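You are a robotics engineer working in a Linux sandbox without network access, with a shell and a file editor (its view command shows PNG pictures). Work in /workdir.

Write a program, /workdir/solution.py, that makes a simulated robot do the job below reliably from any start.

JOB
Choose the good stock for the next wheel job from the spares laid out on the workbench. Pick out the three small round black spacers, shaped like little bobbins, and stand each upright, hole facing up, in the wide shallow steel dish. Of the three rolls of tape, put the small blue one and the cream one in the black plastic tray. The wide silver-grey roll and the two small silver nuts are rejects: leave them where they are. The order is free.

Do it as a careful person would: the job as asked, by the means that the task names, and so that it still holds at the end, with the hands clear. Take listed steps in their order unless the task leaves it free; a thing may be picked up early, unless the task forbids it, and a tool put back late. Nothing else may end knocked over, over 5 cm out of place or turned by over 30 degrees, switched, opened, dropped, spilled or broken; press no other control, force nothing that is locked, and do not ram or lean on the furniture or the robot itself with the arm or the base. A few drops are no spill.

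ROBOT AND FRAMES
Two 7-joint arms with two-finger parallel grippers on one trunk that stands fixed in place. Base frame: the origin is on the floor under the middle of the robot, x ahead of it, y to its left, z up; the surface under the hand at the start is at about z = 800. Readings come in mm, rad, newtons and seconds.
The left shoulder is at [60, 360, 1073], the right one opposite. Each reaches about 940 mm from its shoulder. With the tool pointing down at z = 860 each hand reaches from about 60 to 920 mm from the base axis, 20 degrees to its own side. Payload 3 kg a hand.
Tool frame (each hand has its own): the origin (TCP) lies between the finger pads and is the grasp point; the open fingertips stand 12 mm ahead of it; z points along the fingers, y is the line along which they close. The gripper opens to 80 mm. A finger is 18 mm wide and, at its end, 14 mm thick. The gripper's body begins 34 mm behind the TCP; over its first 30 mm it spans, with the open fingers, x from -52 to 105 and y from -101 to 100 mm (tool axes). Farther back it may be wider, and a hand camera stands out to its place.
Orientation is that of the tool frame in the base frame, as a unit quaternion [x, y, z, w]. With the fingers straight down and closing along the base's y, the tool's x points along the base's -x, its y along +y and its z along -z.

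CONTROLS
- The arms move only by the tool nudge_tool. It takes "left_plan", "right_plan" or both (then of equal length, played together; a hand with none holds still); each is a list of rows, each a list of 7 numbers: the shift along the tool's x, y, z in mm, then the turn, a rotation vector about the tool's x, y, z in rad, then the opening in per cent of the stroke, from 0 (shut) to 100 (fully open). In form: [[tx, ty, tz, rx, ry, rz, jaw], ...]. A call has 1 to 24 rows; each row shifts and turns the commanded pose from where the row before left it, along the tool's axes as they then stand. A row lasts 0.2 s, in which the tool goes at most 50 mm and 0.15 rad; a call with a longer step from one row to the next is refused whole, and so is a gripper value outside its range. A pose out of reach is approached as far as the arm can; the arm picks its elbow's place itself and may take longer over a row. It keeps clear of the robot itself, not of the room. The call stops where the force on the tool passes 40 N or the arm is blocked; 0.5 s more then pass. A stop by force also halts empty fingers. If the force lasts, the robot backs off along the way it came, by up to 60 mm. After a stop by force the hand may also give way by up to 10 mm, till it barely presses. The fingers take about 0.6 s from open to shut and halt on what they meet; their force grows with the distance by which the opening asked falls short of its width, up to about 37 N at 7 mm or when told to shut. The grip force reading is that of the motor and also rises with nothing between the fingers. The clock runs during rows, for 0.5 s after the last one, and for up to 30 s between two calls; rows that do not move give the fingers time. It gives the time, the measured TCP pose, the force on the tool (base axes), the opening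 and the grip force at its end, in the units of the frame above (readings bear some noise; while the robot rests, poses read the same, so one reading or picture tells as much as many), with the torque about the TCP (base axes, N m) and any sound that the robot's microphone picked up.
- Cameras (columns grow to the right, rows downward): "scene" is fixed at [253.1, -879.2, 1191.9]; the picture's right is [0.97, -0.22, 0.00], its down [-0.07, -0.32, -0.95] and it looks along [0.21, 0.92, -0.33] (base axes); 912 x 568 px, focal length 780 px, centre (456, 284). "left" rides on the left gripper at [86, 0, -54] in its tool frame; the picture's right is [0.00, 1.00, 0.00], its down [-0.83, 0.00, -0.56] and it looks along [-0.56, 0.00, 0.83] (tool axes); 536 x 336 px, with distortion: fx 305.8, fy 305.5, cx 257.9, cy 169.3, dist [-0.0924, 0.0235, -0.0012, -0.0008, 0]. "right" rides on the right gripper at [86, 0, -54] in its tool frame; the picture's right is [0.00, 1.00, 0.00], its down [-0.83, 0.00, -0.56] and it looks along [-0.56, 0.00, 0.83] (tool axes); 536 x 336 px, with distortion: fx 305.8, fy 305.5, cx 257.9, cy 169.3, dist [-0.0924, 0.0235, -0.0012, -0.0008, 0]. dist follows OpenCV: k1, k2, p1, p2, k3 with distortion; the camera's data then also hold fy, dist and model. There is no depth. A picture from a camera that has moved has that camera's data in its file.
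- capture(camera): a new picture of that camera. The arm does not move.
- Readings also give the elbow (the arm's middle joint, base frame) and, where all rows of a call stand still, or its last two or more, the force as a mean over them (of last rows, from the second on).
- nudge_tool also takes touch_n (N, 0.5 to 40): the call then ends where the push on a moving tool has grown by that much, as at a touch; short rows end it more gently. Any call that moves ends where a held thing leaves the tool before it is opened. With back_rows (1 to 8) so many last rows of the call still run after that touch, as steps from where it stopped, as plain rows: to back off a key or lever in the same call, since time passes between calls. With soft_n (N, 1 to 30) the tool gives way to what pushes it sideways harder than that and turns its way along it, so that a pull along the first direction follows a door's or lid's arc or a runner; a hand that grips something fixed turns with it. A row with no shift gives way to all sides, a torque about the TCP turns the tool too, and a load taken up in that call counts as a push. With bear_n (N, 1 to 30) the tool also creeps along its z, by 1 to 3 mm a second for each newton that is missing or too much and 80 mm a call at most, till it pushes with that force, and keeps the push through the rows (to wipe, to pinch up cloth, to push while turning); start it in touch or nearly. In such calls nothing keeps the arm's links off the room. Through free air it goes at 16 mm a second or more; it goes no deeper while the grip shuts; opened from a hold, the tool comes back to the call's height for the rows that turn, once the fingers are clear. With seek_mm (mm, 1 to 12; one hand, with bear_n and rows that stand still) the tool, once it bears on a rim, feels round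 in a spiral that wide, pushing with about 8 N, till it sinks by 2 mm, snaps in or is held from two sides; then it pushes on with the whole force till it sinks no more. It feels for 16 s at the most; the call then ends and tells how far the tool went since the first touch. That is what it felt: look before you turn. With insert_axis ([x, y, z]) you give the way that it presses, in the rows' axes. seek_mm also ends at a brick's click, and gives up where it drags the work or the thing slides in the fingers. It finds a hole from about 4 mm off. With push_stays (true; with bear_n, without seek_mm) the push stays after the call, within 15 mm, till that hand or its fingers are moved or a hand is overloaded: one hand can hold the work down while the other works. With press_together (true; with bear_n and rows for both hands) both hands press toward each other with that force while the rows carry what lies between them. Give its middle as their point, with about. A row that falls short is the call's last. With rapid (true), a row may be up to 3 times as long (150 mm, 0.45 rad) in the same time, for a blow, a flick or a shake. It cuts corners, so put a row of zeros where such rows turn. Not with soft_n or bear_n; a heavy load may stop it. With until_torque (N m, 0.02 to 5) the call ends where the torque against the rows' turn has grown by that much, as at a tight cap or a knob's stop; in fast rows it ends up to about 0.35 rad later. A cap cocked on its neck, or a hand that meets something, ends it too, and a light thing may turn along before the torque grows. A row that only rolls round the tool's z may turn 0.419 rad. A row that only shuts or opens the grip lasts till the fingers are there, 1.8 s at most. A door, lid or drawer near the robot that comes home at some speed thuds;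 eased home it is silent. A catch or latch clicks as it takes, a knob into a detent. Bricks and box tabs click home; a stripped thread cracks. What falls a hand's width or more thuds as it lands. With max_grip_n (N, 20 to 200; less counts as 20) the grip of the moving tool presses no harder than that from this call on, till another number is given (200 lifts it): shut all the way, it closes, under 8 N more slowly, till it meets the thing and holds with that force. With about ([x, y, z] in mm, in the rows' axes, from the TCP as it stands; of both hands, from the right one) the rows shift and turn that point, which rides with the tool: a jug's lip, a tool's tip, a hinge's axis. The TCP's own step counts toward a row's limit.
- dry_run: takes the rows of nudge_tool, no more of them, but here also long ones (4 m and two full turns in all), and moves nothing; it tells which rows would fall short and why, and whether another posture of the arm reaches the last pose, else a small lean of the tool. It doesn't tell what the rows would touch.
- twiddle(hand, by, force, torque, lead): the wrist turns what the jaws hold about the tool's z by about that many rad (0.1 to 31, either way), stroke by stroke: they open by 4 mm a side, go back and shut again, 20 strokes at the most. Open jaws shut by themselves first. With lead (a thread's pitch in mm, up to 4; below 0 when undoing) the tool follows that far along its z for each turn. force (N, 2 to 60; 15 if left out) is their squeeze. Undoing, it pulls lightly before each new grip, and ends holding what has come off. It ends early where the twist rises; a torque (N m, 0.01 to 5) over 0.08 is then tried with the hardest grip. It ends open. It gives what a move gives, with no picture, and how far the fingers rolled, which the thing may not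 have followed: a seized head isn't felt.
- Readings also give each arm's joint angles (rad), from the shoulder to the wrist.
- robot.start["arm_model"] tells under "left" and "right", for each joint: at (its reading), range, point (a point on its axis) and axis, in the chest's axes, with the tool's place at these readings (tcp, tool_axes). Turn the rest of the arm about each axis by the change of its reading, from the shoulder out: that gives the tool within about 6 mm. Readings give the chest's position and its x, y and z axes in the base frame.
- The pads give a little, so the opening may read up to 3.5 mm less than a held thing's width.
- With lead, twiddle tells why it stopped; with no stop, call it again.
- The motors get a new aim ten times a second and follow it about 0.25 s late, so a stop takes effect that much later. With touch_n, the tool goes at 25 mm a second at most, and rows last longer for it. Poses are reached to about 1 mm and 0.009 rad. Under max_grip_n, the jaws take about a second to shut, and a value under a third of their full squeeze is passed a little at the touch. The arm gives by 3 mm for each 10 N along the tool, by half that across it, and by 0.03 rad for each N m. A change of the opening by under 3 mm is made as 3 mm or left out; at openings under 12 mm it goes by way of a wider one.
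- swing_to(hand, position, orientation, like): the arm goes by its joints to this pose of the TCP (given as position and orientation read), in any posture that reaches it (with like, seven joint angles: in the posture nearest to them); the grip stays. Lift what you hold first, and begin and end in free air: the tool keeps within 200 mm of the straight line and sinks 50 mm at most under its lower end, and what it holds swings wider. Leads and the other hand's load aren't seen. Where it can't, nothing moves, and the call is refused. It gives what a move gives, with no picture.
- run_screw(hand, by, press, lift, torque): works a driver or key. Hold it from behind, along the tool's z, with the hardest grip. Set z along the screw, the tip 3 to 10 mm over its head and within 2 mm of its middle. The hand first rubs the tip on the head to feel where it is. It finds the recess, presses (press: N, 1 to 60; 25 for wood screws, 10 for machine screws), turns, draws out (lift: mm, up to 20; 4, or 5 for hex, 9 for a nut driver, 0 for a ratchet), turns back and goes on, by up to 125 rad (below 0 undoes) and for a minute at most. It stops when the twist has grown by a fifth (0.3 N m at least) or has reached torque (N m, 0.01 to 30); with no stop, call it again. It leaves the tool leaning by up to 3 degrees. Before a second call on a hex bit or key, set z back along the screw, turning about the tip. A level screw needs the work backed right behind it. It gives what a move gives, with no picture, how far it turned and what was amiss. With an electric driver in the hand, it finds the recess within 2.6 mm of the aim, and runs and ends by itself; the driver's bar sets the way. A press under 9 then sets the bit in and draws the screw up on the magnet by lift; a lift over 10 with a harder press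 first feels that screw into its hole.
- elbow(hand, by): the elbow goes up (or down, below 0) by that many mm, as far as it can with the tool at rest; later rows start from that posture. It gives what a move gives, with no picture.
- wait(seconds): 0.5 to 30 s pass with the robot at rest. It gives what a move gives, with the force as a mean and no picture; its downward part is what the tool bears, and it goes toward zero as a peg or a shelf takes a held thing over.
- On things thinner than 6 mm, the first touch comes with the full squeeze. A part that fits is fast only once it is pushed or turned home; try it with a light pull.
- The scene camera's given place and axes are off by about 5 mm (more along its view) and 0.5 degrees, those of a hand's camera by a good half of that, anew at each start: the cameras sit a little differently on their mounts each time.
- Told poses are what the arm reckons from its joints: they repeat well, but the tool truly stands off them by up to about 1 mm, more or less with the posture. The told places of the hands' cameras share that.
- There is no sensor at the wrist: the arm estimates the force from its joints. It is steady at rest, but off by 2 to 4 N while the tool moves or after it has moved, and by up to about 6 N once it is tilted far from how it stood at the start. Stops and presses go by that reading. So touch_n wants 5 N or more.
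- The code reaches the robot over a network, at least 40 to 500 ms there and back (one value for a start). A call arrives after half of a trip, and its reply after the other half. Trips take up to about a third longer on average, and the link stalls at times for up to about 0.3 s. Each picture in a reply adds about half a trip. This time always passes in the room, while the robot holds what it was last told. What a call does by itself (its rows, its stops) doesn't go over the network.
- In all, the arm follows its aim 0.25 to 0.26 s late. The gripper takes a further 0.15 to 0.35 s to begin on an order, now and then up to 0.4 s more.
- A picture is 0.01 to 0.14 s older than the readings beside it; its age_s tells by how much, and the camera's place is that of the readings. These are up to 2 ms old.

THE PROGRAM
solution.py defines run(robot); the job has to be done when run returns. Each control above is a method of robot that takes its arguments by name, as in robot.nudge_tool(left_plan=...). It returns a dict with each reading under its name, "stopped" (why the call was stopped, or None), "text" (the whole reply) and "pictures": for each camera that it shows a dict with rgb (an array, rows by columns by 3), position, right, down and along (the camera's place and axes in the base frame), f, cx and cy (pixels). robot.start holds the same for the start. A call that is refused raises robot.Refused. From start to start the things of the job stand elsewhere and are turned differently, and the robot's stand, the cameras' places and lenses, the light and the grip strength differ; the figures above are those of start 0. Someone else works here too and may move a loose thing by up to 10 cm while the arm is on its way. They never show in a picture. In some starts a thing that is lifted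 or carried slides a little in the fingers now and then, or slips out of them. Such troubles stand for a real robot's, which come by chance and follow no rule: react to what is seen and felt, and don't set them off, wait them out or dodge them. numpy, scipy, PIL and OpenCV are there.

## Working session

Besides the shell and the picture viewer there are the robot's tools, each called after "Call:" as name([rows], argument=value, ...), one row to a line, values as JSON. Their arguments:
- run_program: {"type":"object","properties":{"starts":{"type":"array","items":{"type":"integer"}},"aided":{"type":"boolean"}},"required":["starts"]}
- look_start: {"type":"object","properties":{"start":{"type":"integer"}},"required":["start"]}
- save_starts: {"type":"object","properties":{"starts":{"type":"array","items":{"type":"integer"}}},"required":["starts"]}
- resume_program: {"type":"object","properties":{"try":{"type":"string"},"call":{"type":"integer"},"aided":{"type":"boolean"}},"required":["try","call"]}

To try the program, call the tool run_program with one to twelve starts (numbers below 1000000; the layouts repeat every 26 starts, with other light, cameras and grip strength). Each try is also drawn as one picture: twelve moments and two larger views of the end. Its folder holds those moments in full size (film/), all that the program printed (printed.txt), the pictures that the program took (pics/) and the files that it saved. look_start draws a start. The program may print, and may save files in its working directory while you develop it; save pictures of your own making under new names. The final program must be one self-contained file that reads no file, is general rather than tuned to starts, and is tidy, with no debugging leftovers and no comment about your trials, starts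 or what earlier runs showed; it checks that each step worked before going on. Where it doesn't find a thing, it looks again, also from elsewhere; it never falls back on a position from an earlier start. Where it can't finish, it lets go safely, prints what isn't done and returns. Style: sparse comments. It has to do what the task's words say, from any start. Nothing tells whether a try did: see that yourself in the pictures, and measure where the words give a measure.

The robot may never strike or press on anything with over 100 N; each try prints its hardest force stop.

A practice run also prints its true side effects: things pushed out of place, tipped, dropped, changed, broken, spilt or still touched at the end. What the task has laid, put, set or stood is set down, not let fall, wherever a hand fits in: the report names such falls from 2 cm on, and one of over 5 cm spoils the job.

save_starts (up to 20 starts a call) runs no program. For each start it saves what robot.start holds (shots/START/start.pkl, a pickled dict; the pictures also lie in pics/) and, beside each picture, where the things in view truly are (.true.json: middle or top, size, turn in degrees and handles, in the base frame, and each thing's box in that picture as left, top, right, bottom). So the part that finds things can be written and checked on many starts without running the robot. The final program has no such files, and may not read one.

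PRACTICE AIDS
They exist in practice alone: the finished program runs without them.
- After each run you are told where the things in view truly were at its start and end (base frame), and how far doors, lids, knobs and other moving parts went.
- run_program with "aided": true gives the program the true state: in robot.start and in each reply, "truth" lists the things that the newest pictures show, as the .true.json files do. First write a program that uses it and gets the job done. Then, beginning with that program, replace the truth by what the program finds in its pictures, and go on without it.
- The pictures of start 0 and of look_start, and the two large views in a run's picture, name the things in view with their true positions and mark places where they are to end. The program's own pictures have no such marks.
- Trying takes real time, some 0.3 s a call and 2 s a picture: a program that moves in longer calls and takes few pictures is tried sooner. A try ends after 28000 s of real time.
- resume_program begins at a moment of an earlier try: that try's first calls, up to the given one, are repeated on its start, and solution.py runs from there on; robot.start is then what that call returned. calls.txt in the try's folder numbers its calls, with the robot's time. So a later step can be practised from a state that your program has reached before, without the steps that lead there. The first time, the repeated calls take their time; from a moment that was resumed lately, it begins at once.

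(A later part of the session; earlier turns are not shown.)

```bash
cd /workdir; grep -B9 -A16 -m1 "passed its limit" runs/012_start26/log.txt | sed -E 's/; the commanded.*//' | cut -c1-250; echo; grep -E "^(SURVEY|LOOK|PRINT)" runs/012_start26/log.txt | cut -c1-420; echo ======; grep -B12 -A6 -m1 "did not meet" runs/012_start9/log.txt | sed -E 's/; the commanded.*//; s/Q\[[^]]*\]//' | cut -c1-200; grep -A12 -m1 "left the tool" runs/012_start9/log.txt | grep -E "fall|TRUE|left the" | cut -c1-120
```

```text
  #32 dry every row is in reach
PLAN spacer(340.7,225.8,800|1.10) right tilt0 side0 rise0 rightsFalse c0.7 [340.7  225.76 813.8    4.61   0.  ] [ 492.61 -345.58  827.8     3.52    0.  ] dish(516.6,-345.6,800|0.66)
  #33 t73.7 r n23 [345.2, 268.3, 889.6] w32.1 F[0.8, -1.3, 1.6] Q[ 0.9  0.8  0.4  1.3 -0.4  1.3 -0.1]  
LOOK spacer(340.7,225.8,800|1.10) -> spacer(340.5,224.2,800|0.94)
  #35 t76.6 r n5 [340.3, 224.9, 874.8] w32.1 F[-0.9, 1.0, 1.3] Q[ 0.7  0.6  0.5  1.8 -0.4  0.8 -0.1]  
  #36 t79.8 r n6 [340.3, 224.2, 822.2] w32.1 F[-0.1, -0.1, 0.9] Q[ 0.7  0.7  0.4  1.8 -0.4  0.7 -0.1] 8 
  #37 t81.5 r n3 [340.9, 224.2, 813.7] w32.1 F[-0.7, 1.1, 2.2] Q[ 0.7  0.7  0.4  1.8 -0.4  0.7 -0.1] 8 
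  #38 t83.0 r n1 [341.0, 223.8, 813.3] w14.6 F[-0.7, 0.6, 1.9] Q[ 0.7  0.7  0.4  1.8 -0.4  0.7 -0.1]  
  #39 t84.8 r n3 [340.2, 224.0, 825.8] w14.6 F[-0.3, -0.6, -1.0] Q[ 0.7  0.7  0.4  1.8 -0.4  0.7 -0.1]  
  #40 t87.7 r n20 [502.6, 211.4, 837.0] w14.6 F[-1.3, 0.3, -0.1] Q[ 0.6  0.9  0.4  1.4 -0.3  0.9 -0.1]  stopped in row 10 (right hand): the force on the tool passed its limit at 69 N (the readings are from after the stop)
PRINT Looking again: stopped in row 10 (right hand): the force on the tool passed its limit at 69 N (the readings are from after the stop)
  #41 t88.9 r n1 [502.6, 211.4, 837.0] w14.6 F[-0.9, 0.2, -0.7] Q[ 0.6  0.9  0.4  1.4 -0.3  0.9 -0.1]   stops so far: 1, the hardest at 69 N
  #42 t90.9 r n3 [503.1, 212.8, 836.6] w14.6 F[-1.6, -0.3, 1.3] Q[ 0.7  0.9  0.3  1.4 -0.3  0.9 -0.1]  stopped in row 3 (right hand): the force on the tool passed its limit at 40 N (the readings are from after the stop)
  #43 t92.4 r n6 [503.4, 213.0, 836.7] w14.6 F[-0.2, 0.0, 0.6] Q[ 0.6  0.9  0.3  1.4 -0.3  0.9 -0.1] 6 stopped in row 2 (right hand): the force on the tool changed by as much as was asked
  #44 t94.1 r n1 [503.4, 213.1, 836.7] w22.6 F[0.1, -0.1, 0.3] Q[ 0.6  0.9  0.3  1.4 -0.3  0.9 -0.1]   stops so far: 2, the hardest at 69 N
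  #45 t95.8 r n4 [503.8, 212.6, 889.9] w22.6 F[-1.1, 0.4, -1.3] Q[ 0.6  0.8  0.4  1.4 -0.3  1.  -0.1]   stops so far: 2, the hardest at 69 N
PRINT While letting go: stopped in row 3 (right hand): the force on the tool passed its limit at 40 N (the readings are from after the stop)
  #46 t97.9 r n6 [503.6, 212.8, 1000.4] w22.6 F[-1.0, -0.9, -1.7] Q[ 0.6  0.7  0.4  1.3 -0.3  1.2 -0.2]   stops so far: 2, the hardest at 69 N
  #47 t101.7 r n14 [406.6, -143.1, 1090.0] w22.6 F[-0.3, 1.2, 0.2] Q[ 0.3 -0.5  0.2  2.5  0.1  1.1  0.1]   stops so far: 2, the hardest at 69 N
  #48 t105.4 r n14 [308.7, -500.0, 1182.5] w22.6 F[-0.7, -0.1, -0.7] Q[-0.2 -0.9 -0.2  2.5 -0.2  1.5  0.2]   stops so far: 2, the hardest at 69 N
  #49 t109.6 l n16 [430.1, 400.4, 1159.9] w0.0 F[-0.6, -1.6, 3.1] Q[-0.1 -0.3  0.   2.1 -0.   1.8 -0.1] r n16 [429.9, -99.2, 1157.9] w0.0 F[-1.0, -0.1, 0.2] Q[ 0.2 -0.1  0.3  1.9  0.2  1.7  0.5]   stops so far: 2, the hardest at 69 N
   TRUE hub spacer (504.0, 216.0, 805.0) 0
   TRUE masking tape (497.0, 244.0, 812.0) 0
  #52 t114.5 l n12 [429.6, 99.7, 1159.5] w0.0 F[0.1, 0.2, 1.5] Q[ 0.2 -0.1  0.3  1.9  0.2  1.7  0.5] r n12 [430.0, -399.9, 1160.7] w0.0 F[-1.2, 1.7, 0.3] Q[-0.  -0.3 -0.   2.1 -0.   1.8 -0.1]   stops so far: 2, the hardest at 69 N
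  #55 t118.6 l n9 [640.2, 99.6, 1159.2] w0.0 F[-1.3, -0.5, 0.4] Q[ 0.2  0.4  0.3  1.4 -0.   1.6  0.5] r n9 [640.3, -400.2, 1158.6] w0.0 F[-1.4, -0.2, 0.0] Q[-0.   0.2 -0.   1.6 -0.   1.5 -0.1]   stops so far: 2, the hardest at 69 N
  #58 t123.3 l n12 [639.1, 400.0, 1160.8] w0.0 F[-0.2, -2.5, 0.8] Q[-0.1  0.2  0.1  1.6 -0.   1.5 -0.1] r n12 [639.2, -99.8, 1160.5] w0.0 F[-1.0, -1.3, 0.8] Q[0.3 0.3 0.2 1.4 0.  1.6 0.4]   stops so far: 2, the hardest at 69 N

SURVEY [cream(428.5,286.3,800|0.78), grey(414.9,126.4,800|0.70), dish(515.7,-344.9,800|0.66), blue(556.0,52.5,800|0.90), tray(811.5,241.7,800,y167|0.87), spacer(397.9,-113.0,800|1.10), spacer(340.7,225.8,800|1.10), spacer(542.1,-39.0,800|1.10), spacer(509.4,-84.8,800|0.70)] 51 183
LOOK spacer(397.9,-113.0,800|1.10) -> spacer(398.9,-114.0,800|0.89)
LOOK spacer(340.7,225.8,800|1.10) -> spacer(340.5,224.2,800|0.94)
PRINT Looking again: stopped in row 10 (right hand): the force on the tool passed its limit at 69 N (the readings are from after the stop); the commanded pose is now the measured one
PRINT While letting go: stopped in row 3 (right hand): the force on the tool passed its limit at 40 N (the readings are from after the stop); the commanded pose is now the measured one
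LOOK spacer(526.2,-321.0,814|0.93) -> spacer(526.2,-321.0,814|0.95)
SURVEY [cream(497.1,240.8,800|0.78), grey(414.8,126.3,800|0.70), dish(515.8,-344.6,800|0.66), blue(556.0,52.4,800|0.89), tray(811.5,241.8,800,y167|0.87), spacer(541.3,-38.8,800|1.10), spacer(508.9,-85.0,800|0.72), spacer(526.2,-321.0,814|0.95)] 54 183
LOOK spacer(541.3,-38.8,800|1.10) -> spacer(541.0,-39.0,800|0.94)
LOOK blue(556.0,52.4,800|0.89) -> blue(557.0,52.7,800|0.98)
LOOK blue(810.2,200.9,804|0.89) -> blue(808.9,200.2,804|0.77)
LOOK cream(497.1,240.8,800|0.78) -> cream(496.2,241.0,800|0.80)
LOOK cream(818.1,305.8,804|0.78) -> cream(817.1,303.1,804|0.74)
LOOK spacer(508.9,-85.0,800|0.72) -> None
PRINT Looking again: no spacer where one was expected
LOOK spacer(526.5,-320.9,814|0.92) -> spacer(526.4,-320.7,814|0.96)
LOOK spacer(491.4,-345.4,814|0.84) -> spacer(491.2,-345.4,814|0.84)
SURVEY [cream(822.0,304.4,804|0.77), grey(414.9,126.4,800|0.73), dish(515.9,-344.6,800|0.67), blue(812.1,199.3,804|0.87), tray(811.6,241.8,800,y167|0.87), spacer(504.9,213.0,800|1.10), spacer(526.4,-320.7,814|0.96), spacer(491.2,-345.4,814|0.84)] 53 180
LOOK spacer(504.9,213.0,800|1.10) -> spacer(502.2,215.0,800|0.95)
LOOK spacer(526.7,-320.6,814|0.93) -> spacer(526.4,-320.9,814|0.95)
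LOOK spacer(491.3,-345.3,814|0.85) -> spacer(491.1,-345.3,814|0.84)
LOOK spacer(526.4,-369.9,814|0.75) -> spacer(526.5,-369.9,814|0.82)
SURVEY [cream(822.1,304.5,804|0.77), grey(414.8,126.4,800|0.74), dish(515.7,-344.4,800|0.68), blue(812.3,199.2,804|0.87), tray(811.6,241.7,800,y167|0.87), spacer(526.4,-320.9,814|0.95), spacer(491.1,-345.3,814|0.84), spacer(526.5,-369.9,814|0.82)] 55 188
PRINT Done.
======
  #82 dry every row is in reach
PLAN spacer(791.2,28.6,800|1.10) right tilt20 side0 rise0 rightsFalse c3.0 [791.25  28.63 816.15   6.77   0.35] [ 883.02 -419.25  830.15    6.21    0.35] dish(883.0,-395.2,800|0.60)
  #83 t165.4 r n20 [752.4, 7.9, 889.0] w32.0 F[0.8, 0.2, 0.2]   
LOOK spacer(791.2,28.6,800|1.10) -> spacer(787.5,31.9,800|0.87)
  #85 t167.6 r n4 [787.6, 32.4, 875.0] w32.0 F[0.6, -0.2, 0.5]   
  #86 t170.5 r n6 [788.2, 31.3, 824.6] w32.0 F[0.8, -0.4, -0.9]  8 
  #87 t171.9 r n3 [787.6, 31.6, 815.4] w32.0 F[0.8, 0.0, 0.7]  8 
  #88 t173.3 r n1 [787.6, 31.7, 815.7] w14.3 F[1.0, 0.1, 0.8]   
  #89 t174.8 r n3 [787.4, 32.0, 828.5] w14.3 F[0.8, -0.3, -0.4]   
  #90 t180.5 r n24 [883.2, -419.4, 866.1] w14.3 F[0.2, -0.4, -0.8]   
  #91 t182.4 r n3 [882.9, -418.7, 839.3] w14.0 F[1.3, -0.3, 2.2]  6 
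  #92 t184.3 r n14 [882.8, -418.8, 838.9] w14.3 F[0.5, 0.4, -0.5]  5 stopped in row 5 (right hand): the force on the tool changed by as much as was asked
PRINT Looking again: the spacer did not meet the surface where it should
  #93 t185.3 r n1 [882.8, -419.0, 838.9] w14.0 F[0.5, 0.3, -0.3]   
  #94 t187.1 r n4 [882.6, -419.1, 865.9] w14.0 F[0.8, -0.2, 0.2]   
  #95 t191.5 r n18 [805.2, -78.3, 827.0] w14.0 F[1.3, 0.1, -0.6]   
  #96 t195.9 r n18 [550.9, 126.7, 827.6] w14.0 F[0.6, 0.3, -0.6]   
  #97 t196.9 r n1 [550.8, 124.6, 823.1] w14.0 F[0.4, 1.2, 0.0]  6 
  #98 t199.5 r n12 [550.2, 124.6, 816.6] w14.0 F[0.5, -0.2, 0.9]  5 stopped in row 9 (right hand): the force on the tool changed by as much as was asked
  #57 t110.7 r n19 [813.6, -20.1, 829.4] w0.0 F[0.9, 1.4, -0.6] Q[ 0.3  1.2  0.3  0.9 -0.7  1.  -1.9]  stopped in row 16
PRINT Looking again: stopped in row 16 (right hand): the held thing left the tool; the commanded pose is now the measure
PRINT fall [799.6   15.16 828.15   5.82   0.35]
   TRUE hub spacer (791.0, 33.0, 805.0) 0
```

View /workdir/runs/012_start26/film.png

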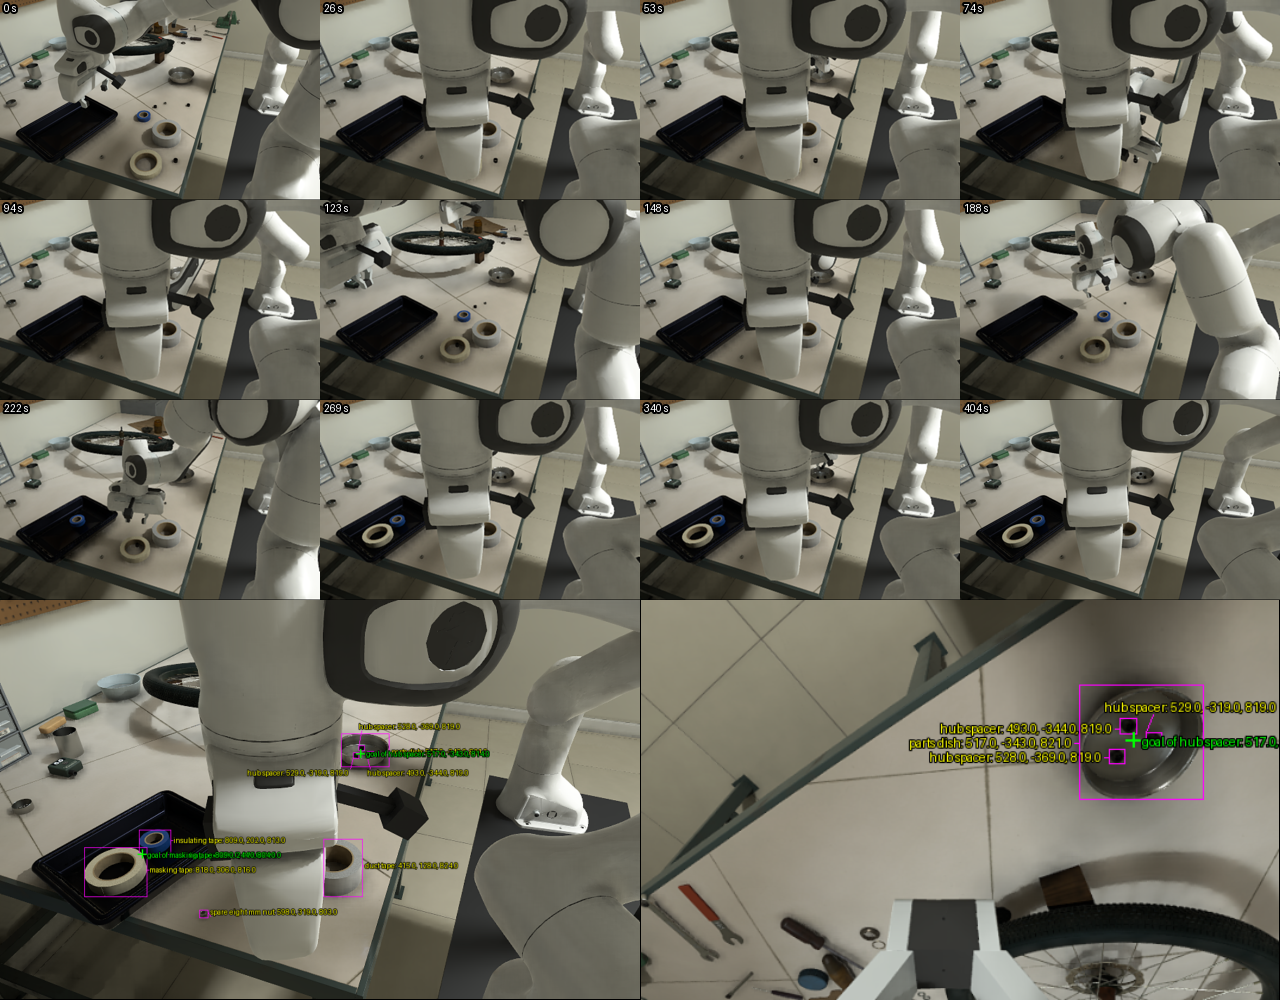

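```bash
cd /workdir && ls . dev runs && cat dev/p1_head.py dev/p2_vision.py
```

```text
.:
data
dev
pics
runs
shots
solution.py
start0
sum.py

dev:
base.py
build.sh
buildx.sh
crop.py
ed.py
ev.py
ev2.py
ev3.py
evl.py
evp.py
evs.py
geom.py
ld.py
lg.sh
lib.py
nutsp.py
ortho.py
p1_head.py
p2_vision.py
p3_plan.py
p4_arms.py
p5_job.py
p9_dev.py
scan.py
show.py
x_drop.py
x_post.py

runs:
002_start1
003_start0
004_start0
004_start1
004_start10
004_start11
004_start2
004_start3
004_start4
004_start5
004_start6
004_start7
004_start8
004_start9
005_start0
006_start0
006_start1
007_start0
007_start1
007_start2
007_start3
008_start1
009_start1
009_start11
009_start4
009_start5
009_start6
009_start7
009_start8
009_start9
010_start2
011_start10
011_start2
012_start12
012_start26
012_start28
012_start29
012_start30
012_start31
012_start36
012_start9
"""Stands three hub spacers in the steel dish and lays the blue and cream tape in the black tray."""
from contextlib import suppress
from dataclasses import dataclass, replace

import cv2
import numpy as np
from scipy import ndimage
from scipy.spatial.transform import Rotation

BENCH = 800.0
DISH_FLOOR, DISH_FLOOR_R = BENCH + 14, 60.0
TRAY_FLOOR, TRAY_FLOOR_HALF, TRAY_HALF = BENCH + 4, np.array([102.0, 142.0]), np.array([129.0, 169.0])
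RADIUS = dict(spacer=8.0, nut=7.5, blue=31.0, cream=56.0, grey=57.5, dish=75.0, clutter=15.0)
HEIGHT = dict(spacer=10.0, nut=6.5, blue=19.0, cream=25.0, grey=48.0, dish=42.0, tray=40.0, clutter=125.0)
CREAM_BORE = 38.0
# The circular edges by which each round thing is known: (height over its foot, radius).
EDGES = dict(blue=[(19, 19.5), (19, 31)], cream=[(25, 38.5), (25, 56)], grey=[(48, 38.5), (48, 57.5)],
             dish=[(41, 74), (13, 62.5)])


@dataclass(eq=False)
class Thing:
    kind: str
    xy: np.ndarray
    foot: float = BENCH
    yaw: float = 0.0
    score: float = 0.0
    lying: bool = False

    @property
    def top(self):
        return self.foot + (2 * RADIUS[self.kind] if self.lying else HEIGHT[self.kind])

    def local(self, xy):
        return (np.asarray(xy)[..., :2] - self.xy) @ turn2(self.yaw)

    def outside(self, xy, floor=False):
        """Signed distance from the outline, or from the edge of a container's flat floor."""
        if self.kind == "tray":
            d = np.abs(self.local(xy)) - (TRAY_FLOOR_HALF if floor else TRAY_HALF)
            return np.linalg.norm(np.maximum(d, 0), axis=-1) + np.minimum(d.max(-1), 0)
        return np.linalg.norm(np.asarray(xy)[..., :2] - self.xy, axis=-1) - (DISH_FLOOR_R if floor else RADIUS[self.kind])


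def turn2(a):
    return np.array([[np.cos(a), -np.sin(a)], [np.sin(a), np.cos(a)]])


def circle(r, n=24):
    a = np.arange(n) * 2 * np.pi / n
    return r * np.column_stack([np.cos(a), np.sin(a)])


def at_height(xy, z):
    xy = np.asarray(xy, float)
    return np.concatenate([xy, np.full(xy.shape[:-1] + (1,), z)], -1)


def box(xs, ys, zs):
    return np.array([[x, y, z] for x in xs for y in ys for z in zs], float)


def hull_points(thing):
    if thing.lying:
        r, h = RADIUS["spacer"], HEIGHT["spacer"]
        rim = circle(r)
        ends = [np.column_stack([np.full(len(rim), s * h / 2), rim[:, 0]]) @ turn2(thing.yaw).T for s in (-1, 1)]
        return np.vstack([np.column_stack([thing.xy + e, thing.foot + r + rim[:, 1]]) for e in ends])
    if thing.kind == "tray":
        rim = thing.xy + box((-1, 1), (-1, 1), (0,))[:, :2] * TRAY_HALF @ turn2(thing.yaw).T
    else:
        rim = thing.xy + circle(RADIUS[thing.kind])
    return np.vstack([at_height(rim, thing.foot), at_height(rim, thing.foot + HEIGHT[thing.kind])])


def finger_hulls(opening):
    w = opening / 2
    return [np.vstack([box((-10, 10), (s * w, s * (w + 14)), (12, -7)), box((-11, 11), (s * w, s * (w + 26)), (-22, -34))])
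            for s in (-1, 1)]


# ---------------------------------------------------------------- seeing

LEAST_RING = 0.42


class View:
    """A picture, its camera, and the part of it that the fingers and their load leave free."""

    def __init__(self, picture, blockers=()):
        self.cam = picture
        self.origin = np.asarray(picture["position"], float)
        self.axes = np.column_stack([picture[k] for k in ("right", "down", "along")])
        self.log = np.log(picture["rgb"].astype(np.float32) + 6)
        self.grey = self.log.mean(2)
        mask = np.zeros(self.grey.shape, np.uint8)
        for points in blockers:
            cv2.fillConvexPoly(mask, cv2.convexHull(self.project(points).astype(np.int32)), 1)
        self.free = 1 - cv2.dilate(mask, np.ones((25, 25), np.uint8))

    def project(self, points):
        c = (points - self.origin) @ self.axes
        depth = np.maximum(c[..., 2], 5)
        x, y = np.clip(c[..., 0] / depth, -3, 3), np.clip(c[..., 1] / depth, -3, 3)
        k1, k2, p1, p2, k3 = self.cam.get("dist", np.zeros(5))
        r2 = np.minimum(x * x + y * y, 2)
        s = 1 + r2 * (k1 + r2 * (k2 + r2 * k3))
        x, y = x * s + 2 * p1 * x * y + p2 * (r2 + 2 * x * x), y * s + p1 * (r2 + 2 * y * y) + 2 * p2 * x * y
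        return np.stack([self.cam["f"] * x + self.cam["cx"],
                         self.cam.get("fy", self.cam["f"]) * y + self.cam["cy"]], -1).astype(np.float32)

    def pixels(self, uv, image):
        """The image at a 2-D array of pixel places, and 1 where these are in free view."""
        uv = np.ascontiguousarray(uv, np.float32)
        return (cv2.remap(image, uv, None, cv2.INTER_LINEAR, borderMode=cv2.BORDER_REPLICATE),
                cv2.remap(self.free, uv, None, cv2.INTER_NEAREST).astype(np.float32))

    def plan(self, grid, z, image):
        """The image as seen from above, taking all of it to lie at height z."""
        return self.pixels(self.project(at_height(grid.xy, z)), image)


class Grid:
    def __init__(self, low, high, step):
        self.low, self.step = np.asarray(low, float), step
        self.xy = np.stack(np.meshgrid(*[np.arange(a, b, step) for a, b in zip(low, high)], indexing="ij"), -1)

    @classmethod
    def around(cls, xy, half, step):
        return cls(xy - half, xy + half, step)

    def offsets(self, reach):
        n = int(reach / self.step) + 2
        return np.stack(np.meshgrid(*[np.arange(-n, n + 1) * self.step] * 2, indexing="ij"), -1)

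    def band(self, inner, outer):
        r = np.linalg.norm(self.offsets(outer), axis=-1)
        return ((r >= inner) & (r <= outer)).astype(np.float32)

    def peak(self, score):
        i = np.array(np.unravel_index(np.argmax(score), score.shape))
        p = np.pad(score, 1, mode="edge")[i[0]:i[0] + 3, i[1]:i[1] + 3]
        shift = [np.clip((c - a) / max(2 * (2 * b - a - c), 1e-6), -0.5, 0.5) for a, b, c in (p[:, 1], p[1])]
        return self.low + (i + shift) * self.step, float(p[1, 1])


def correlate(image, kernel):
    return cv2.filter2D(image.astype(np.float32), -1, kernel.astype(np.float32), borderType=cv2.BORDER_CONSTANT)


def edge_field(view, grid, z):
    """Edge directions as unit vectors of the doubled angle, fading out where the edge is weak."""
    log, free = view.plan(grid, z, view.log)
    free = cv2.erode(free, np.ones((5, 5), np.uint8))
    channels = np.dstack([log.mean(2), 1.5 * (log[..., 1] - log[..., 2]), log[..., 0] - log[..., 1]])
    channels = cv2.GaussianBlur(channels, (0, 0), max(0.7, 1.2 / grid.step))
    gx, gy = cv2.Sobel(channels, -1, 0, 1), cv2.Sobel(channels, -1, 1, 0)
    energy = (gx * gx + gy * gy).sum(2)
    noise = 8 * np.median(energy[free > 0]) if free.any() else 1
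    weight = free / (energy + noise + 1e-6)
    return (gx * gx - gy * gy).sum(2) * weight, (2 * gx * gy).sum(2) * weight, free


def ring_score(views, grid, kind, foot):
    """How well the thing's circular edges, centred at each cell, fit the edges seen."""
    total, seen = 0, 0
    for view in views:
        fields = {z: edge_field(view, grid, foot + z) for z in {z for z, _ in EDGES[kind]}}
        for z, radius in EDGES[kind]:
            o = grid.offsets(radius + 6)
            ring = np.exp(-0.5 * ((np.linalg.norm(o, axis=-1) - radius) / max(1.2, 0.8 * grid.step)) ** 2)
            ring /= ring.sum() * len(EDGES[kind])
            angle = 2 * np.arctan2(o[..., 1], o[..., 0])
            c, s, free = fields[z]
            total = total + correlate(c, ring * np.cos(angle)) + correlate(s, ring * np.sin(angle))
            seen = seen + correlate(free, ring)
    return total / np.maximum(seen, 0.6 if len(views) == 1 else 1.2)


def tint(views, thing, inner, outer):
    """Median yellowness (negative: blueness) of a ring at the height of the thing's top."""
    points = at_height(np.stack([thing.xy + circle(r, 48) for r in np.linspace(inner, outer, 3)]),
                       thing.foot + HEIGHT[thing.kind])
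    values = []
    for view in views:
        yellow = view.log[..., :2].mean(2) - view.log[..., 2]
        value, free = view.pixels(view.project(points), yellow)
        values.extend(value[free > 0])
    return float(np.median(values)) if values else 0.0


def find_round(views, grid, kind, foot=BENCH, others=()):
    # From close by, a small error in the camera's height changes how large a ring looks.
    score = np.max([ring_score(views, grid, kind, foot + dz) for dz in ((-3.5, 0, 3.5) if len(views) == 1 else (0,))], 0)
    for other in others:
        score[other.outside(grid.xy) < 0] = 0
    for _ in range(5):
        xy, value = grid.peak(score)
        thing = Thing(kind, xy, foot, score=value)
        if value < LEAST_RING:
            break
        if kind != "blue" or tint(views, thing, 23, 28) < -0.2:
            return thing
        score[np.linalg.norm(grid.xy - xy, axis=-1) < 20] = 0
    return None


def uncovered(view, grid, z, free, things):
    """Takes from the free cells those that one of the things covers in this view."""
    for thing in things:
        outline = hull_points(thing)
        fall = (view.origin[2] - z) / (view.origin[2] - outline[:, 2:])
        cells = (view.origin[:2] + (outline[:, :2] - view.origin[:2]) * fall - grid.low) / grid.step
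        cv2.fillConvexPoly(free, cv2.convexHull(np.round(cells[:, ::-1]).astype(np.int32)), 0)
    return free


def blackness(views, grid, z, things=()):
    """From 1 where all views show black at that height to -1 where none does."""
    dark, seen = 0, 0
    for view in views:
        value, free = view.plan(grid, z, view.log.max(2))
        free = uncovered(view, grid, z, free, things)
        limit = np.clip(np.percentile(view.grey[view.free > 0], 85) - 1.25, np.log(26), np.log(48))
        dark, seen = dark + free * np.clip(0.5 + (limit - value) / 0.4, 0, 1), seen + free
    return (2 * dark - seen) / np.maximum(seen, 1)


def find_clutter(views, things):
    """Posts that stand for tall dark things, such as the wheel's tyre."""
    grid = Grid((300, -800), (1150, 600), 5)
    black = ndimage.binary_opening(blackness(views, grid, BENCH + 100, things) > 0, np.ones((4, 4)))
    return [Thing("clutter", xy) for xy in grid.xy[::4, ::4][black[::4, ::4]]]


def find_tray(views):
    """The best place for the tray's outline: black just inside it and not black just outside."""
    grid = Grid((150, -850), (1300, 850), 5)
    dark = blackness(views, grid, BENCH + 0.8 * HEIGHT["tray"])
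    offsets = grid.offsets(np.linalg.norm(TRAY_HALF) + 20)

    def fit(yaw):
        d = Thing("tray", np.zeros(2), yaw=yaw).outside(offsets)
        inner, outer = np.clip(-d / 4, 0, 1) * (d > -28), np.clip(d / 4, 0, 1) * (d < 20)
        xy, value = grid.peak(correlate(dark, (inner / inner.sum() - outer / outer.sum()) / 2))
        return Thing("tray", xy, yaw=yaw, score=value)

    best = max(map(fit, np.radians(np.arange(0, 180, 5))), key=lambda t: t.score)
    best = max(map(fit, best.yaw + np.radians(np.arange(-3, 3.1))), key=lambda t: t.score)
    return best if best.score > 0.3 else None


def find_wide_rolls(views, grid):
    """The two wide rolls look alike from above: the lower and yellower one is the cream tape."""
    scores = {kind: ring_score(views, grid, kind, BENCH) for kind in ("cream", "grey")}
    either, readings = np.maximum(*scores.values()), []
    while len(readings) < 2 and either.max() > LEAST_RING:
        apart = np.linalg.norm(grid.xy - grid.peak(either)[0], axis=-1)
        fits = {kind: grid.peak(score * (apart < 40)) for kind, score in scores.items()}
        readings.append([Thing(kind, xy, score=value) for kind, (xy, value) in fits.items()])
        either[apart < 90] = 0
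    if len(readings) < 2:
        return [max(pair, key=lambda t: t.score) for pair in readings]
    (_, grey), (cream, _) = sorted(readings, key=lambda p: p[0].score - p[1].score + 1.5 * tint(views, p[0], 44, 52))
    return [cream, grey]


def find_large(views):
    """The rolls and containers in the survey views."""
    grid = Grid((150, -850), (1150, 750), 2.5)
    things = find_wide_rolls(views, grid)
    things += filter(None, [find_round(views, grid, "dish", others=things), find_round(views, grid, "blue")])
    tray = find_tray(views)
    if tray:
        for thing in things:
            if tray.outside(thing.xy, floor=True) < 12 - RADIUS[thing.kind]:
                thing.foot = TRAY_FLOOR
        things.append(tray)
    return things


def spot_maps(view, grid, z, things):
    """For each cell: how much darker than its surroundings it is, and how much like a small object."""
    grey, free = view.plan(grid, z, view.grey)
    free[[0, -1]], free[:, [0, -1]] = 0, 0
    free = uncovered(view, grid, z, cv2.erode(free, grid.band(0, 10).astype(np.uint8)), things)
    smooth = cv2.GaussianBlur(grey, (0, 0), 1.2 / grid.step)
    around = np.stack([np.roll(smooth, tuple(np.round(o / grid.step).astype(int)), (0, 1)) for o in circle(15, 12)])
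    core = grid.band(0, 6)
    dark = np.partition(around, 3, axis=0)[3] - np.log(correlate(np.exp(grey), core / core.sum()) + 1e-3)
    lump = np.sqrt(np.maximum(cv2.cornerMinEigenVal(smooth, 2 * int(7 / grid.step) + 1), 0)) * 4 / grid.step
    return np.clip(dark, 0, 1.1), np.clip(lump, 0, 1), free


def peaks(grid, score, least, most):
    score = ndimage.gaussian_filter(score, 2 / grid.step)
    for _ in range(most):
        xy, value = grid.peak(score)
        if value < least:
            return
        yield xy, value
        score[np.linalg.norm(grid.xy - xy, axis=-1) < 14] = 0


def find_small(views, things):
    """Black spots (likely spacers) and other small lumps that stay put on the bench from view to view."""
    grid = Grid((150, -850), (1050, 750), 2)
    darks, lumps, seen = 0, 0, 0
    slack = grid.band(0, 4.5).astype(np.uint8)
    for view in views:
        dark, lump, free = spot_maps(view, grid, BENCH + 5, things)
        darks, lumps, seen = darks + cv2.dilate(dark * free, slack) * free, lumps + lump * free, seen + free
    seen = np.maximum(seen, 1.5)
    spacers = [Thing("spacer", xy, score=v) for xy, v in peaks(grid, darks / seen, 0.6, 10)]
    for thing in things + spacers:
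        lumps[thing.outside(grid.xy) < 14] = 0
    return spacers, [Thing("nut", xy, score=v) for xy, v in peaks(grid, lumps / seen, 0.3, 60)]


def fit_outline(view, thing, above=0):
    """The thing shifted to where the silhouette of its part above that height best parts dark from light."""
    points = hull_points(thing)
    hull = cv2.convexHull(view.project(points[points[:, 2] > above]))[:, 0]
    loop = np.vstack([hull, hull[:1]])
    run = np.r_[0, np.cumsum(np.linalg.norm(np.diff(loop, axis=0), axis=1))]
    at = np.linspace(0, run[-1], 48, endpoint=False)
    outline = np.column_stack([np.interp(at, run, loop[:, i]) for i in (0, 1)])
    normal = (np.roll(outline, -1, 0) - np.roll(outline, 1, 0)) @ turn2(np.pi / 2)
    normal *= np.sign((normal * (outline - outline.mean(0))).sum()) / np.linalg.norm(normal, axis=1, keepdims=True)
    grid = Grid.around(thing.xy, 6, 0.4)
    middle = thing.foot + 6
    shifts = (view.project(at_height(grid.xy, middle)) - view.project(at_height(thing.xy, middle))).reshape(-1, 1, 2)
    step = 0
    for pixels in (1.0, 2.5):
        (outer, free), (inner, _) = (view.pixels(outline + shifts + s * pixels * normal, view.grey) for s in (1, -1))
        step = step + (np.tanh((outer - inner) / 0.6) * free).mean(1) / 2
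    xy, value = grid.peak(step.reshape(grid.xy.shape[:2]))
    return Thing(thing.kind, xy, thing.foot, thing.yaw, value, thing.lying)


def fit_spacer(view, xy, foot):
    # Its glossy side may mirror the floor, which leaves only the top dark.
    standing = max((fit_outline(view, Thing("spacer", xy, foot), above) for above in (0, foot + 5)), key=lambda t: t.score)
    lying = max((fit_outline(view, Thing("spacer", xy, foot, yaw, lying=True))
                 for yaw in np.arange(0, np.pi, np.pi / 18)), key=lambda t: t.score)
    return lying if lying.score > standing.score else standing


def darkness(view, spacer):
    """How much darker than its surroundings the spacer's body looks."""
    points = at_height(np.stack([spacer.xy + circle(r) for r in (15, 4 if spacer.lying else 6.5)]), spacer.top - 3)
    around, body = np.median(view.pixels(view.project(points), view.grey)[0], axis=1)
    return around - body


def find_spacers(view, around, reach, foot):
    """The spacers, standing or lying, in a close view from above; the steel floor of the dish is dark itself."""
    grid = Grid.around(around, reach + 25, 1)
    grey, free = view.plan(grid, foot + 7, view.grey)
    grey = cv2.GaussianBlur(grey, (0, 0), 0.8)
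    outline = 0
    for way in circle(1, 16):
        outer, rim, inner = (ndimage.shift(grey, -r * way, order=1, mode="nearest") for r in (10, 6.7, 4.5))
        outline = outline + np.tanh((outer - np.minimum(rim, inner)) / 0.6) / 16
    fits = [fit_spacer(view, xy, foot) for xy, _ in peaks(grid, outline * free, 0.2, 10) if np.linalg.norm(xy - around) < reach]
    found = []
    for spacer in sorted(fits, key=lambda s: -s.score):
        likely = spacer.score > 0.62 and darkness(view, spacer) > 1.02 if foot == BENCH else spacer.score > 0.42
        if likely and all(s.outside(spacer.xy) > 2 for s in found):
            found.append(spacer)
    return found
```

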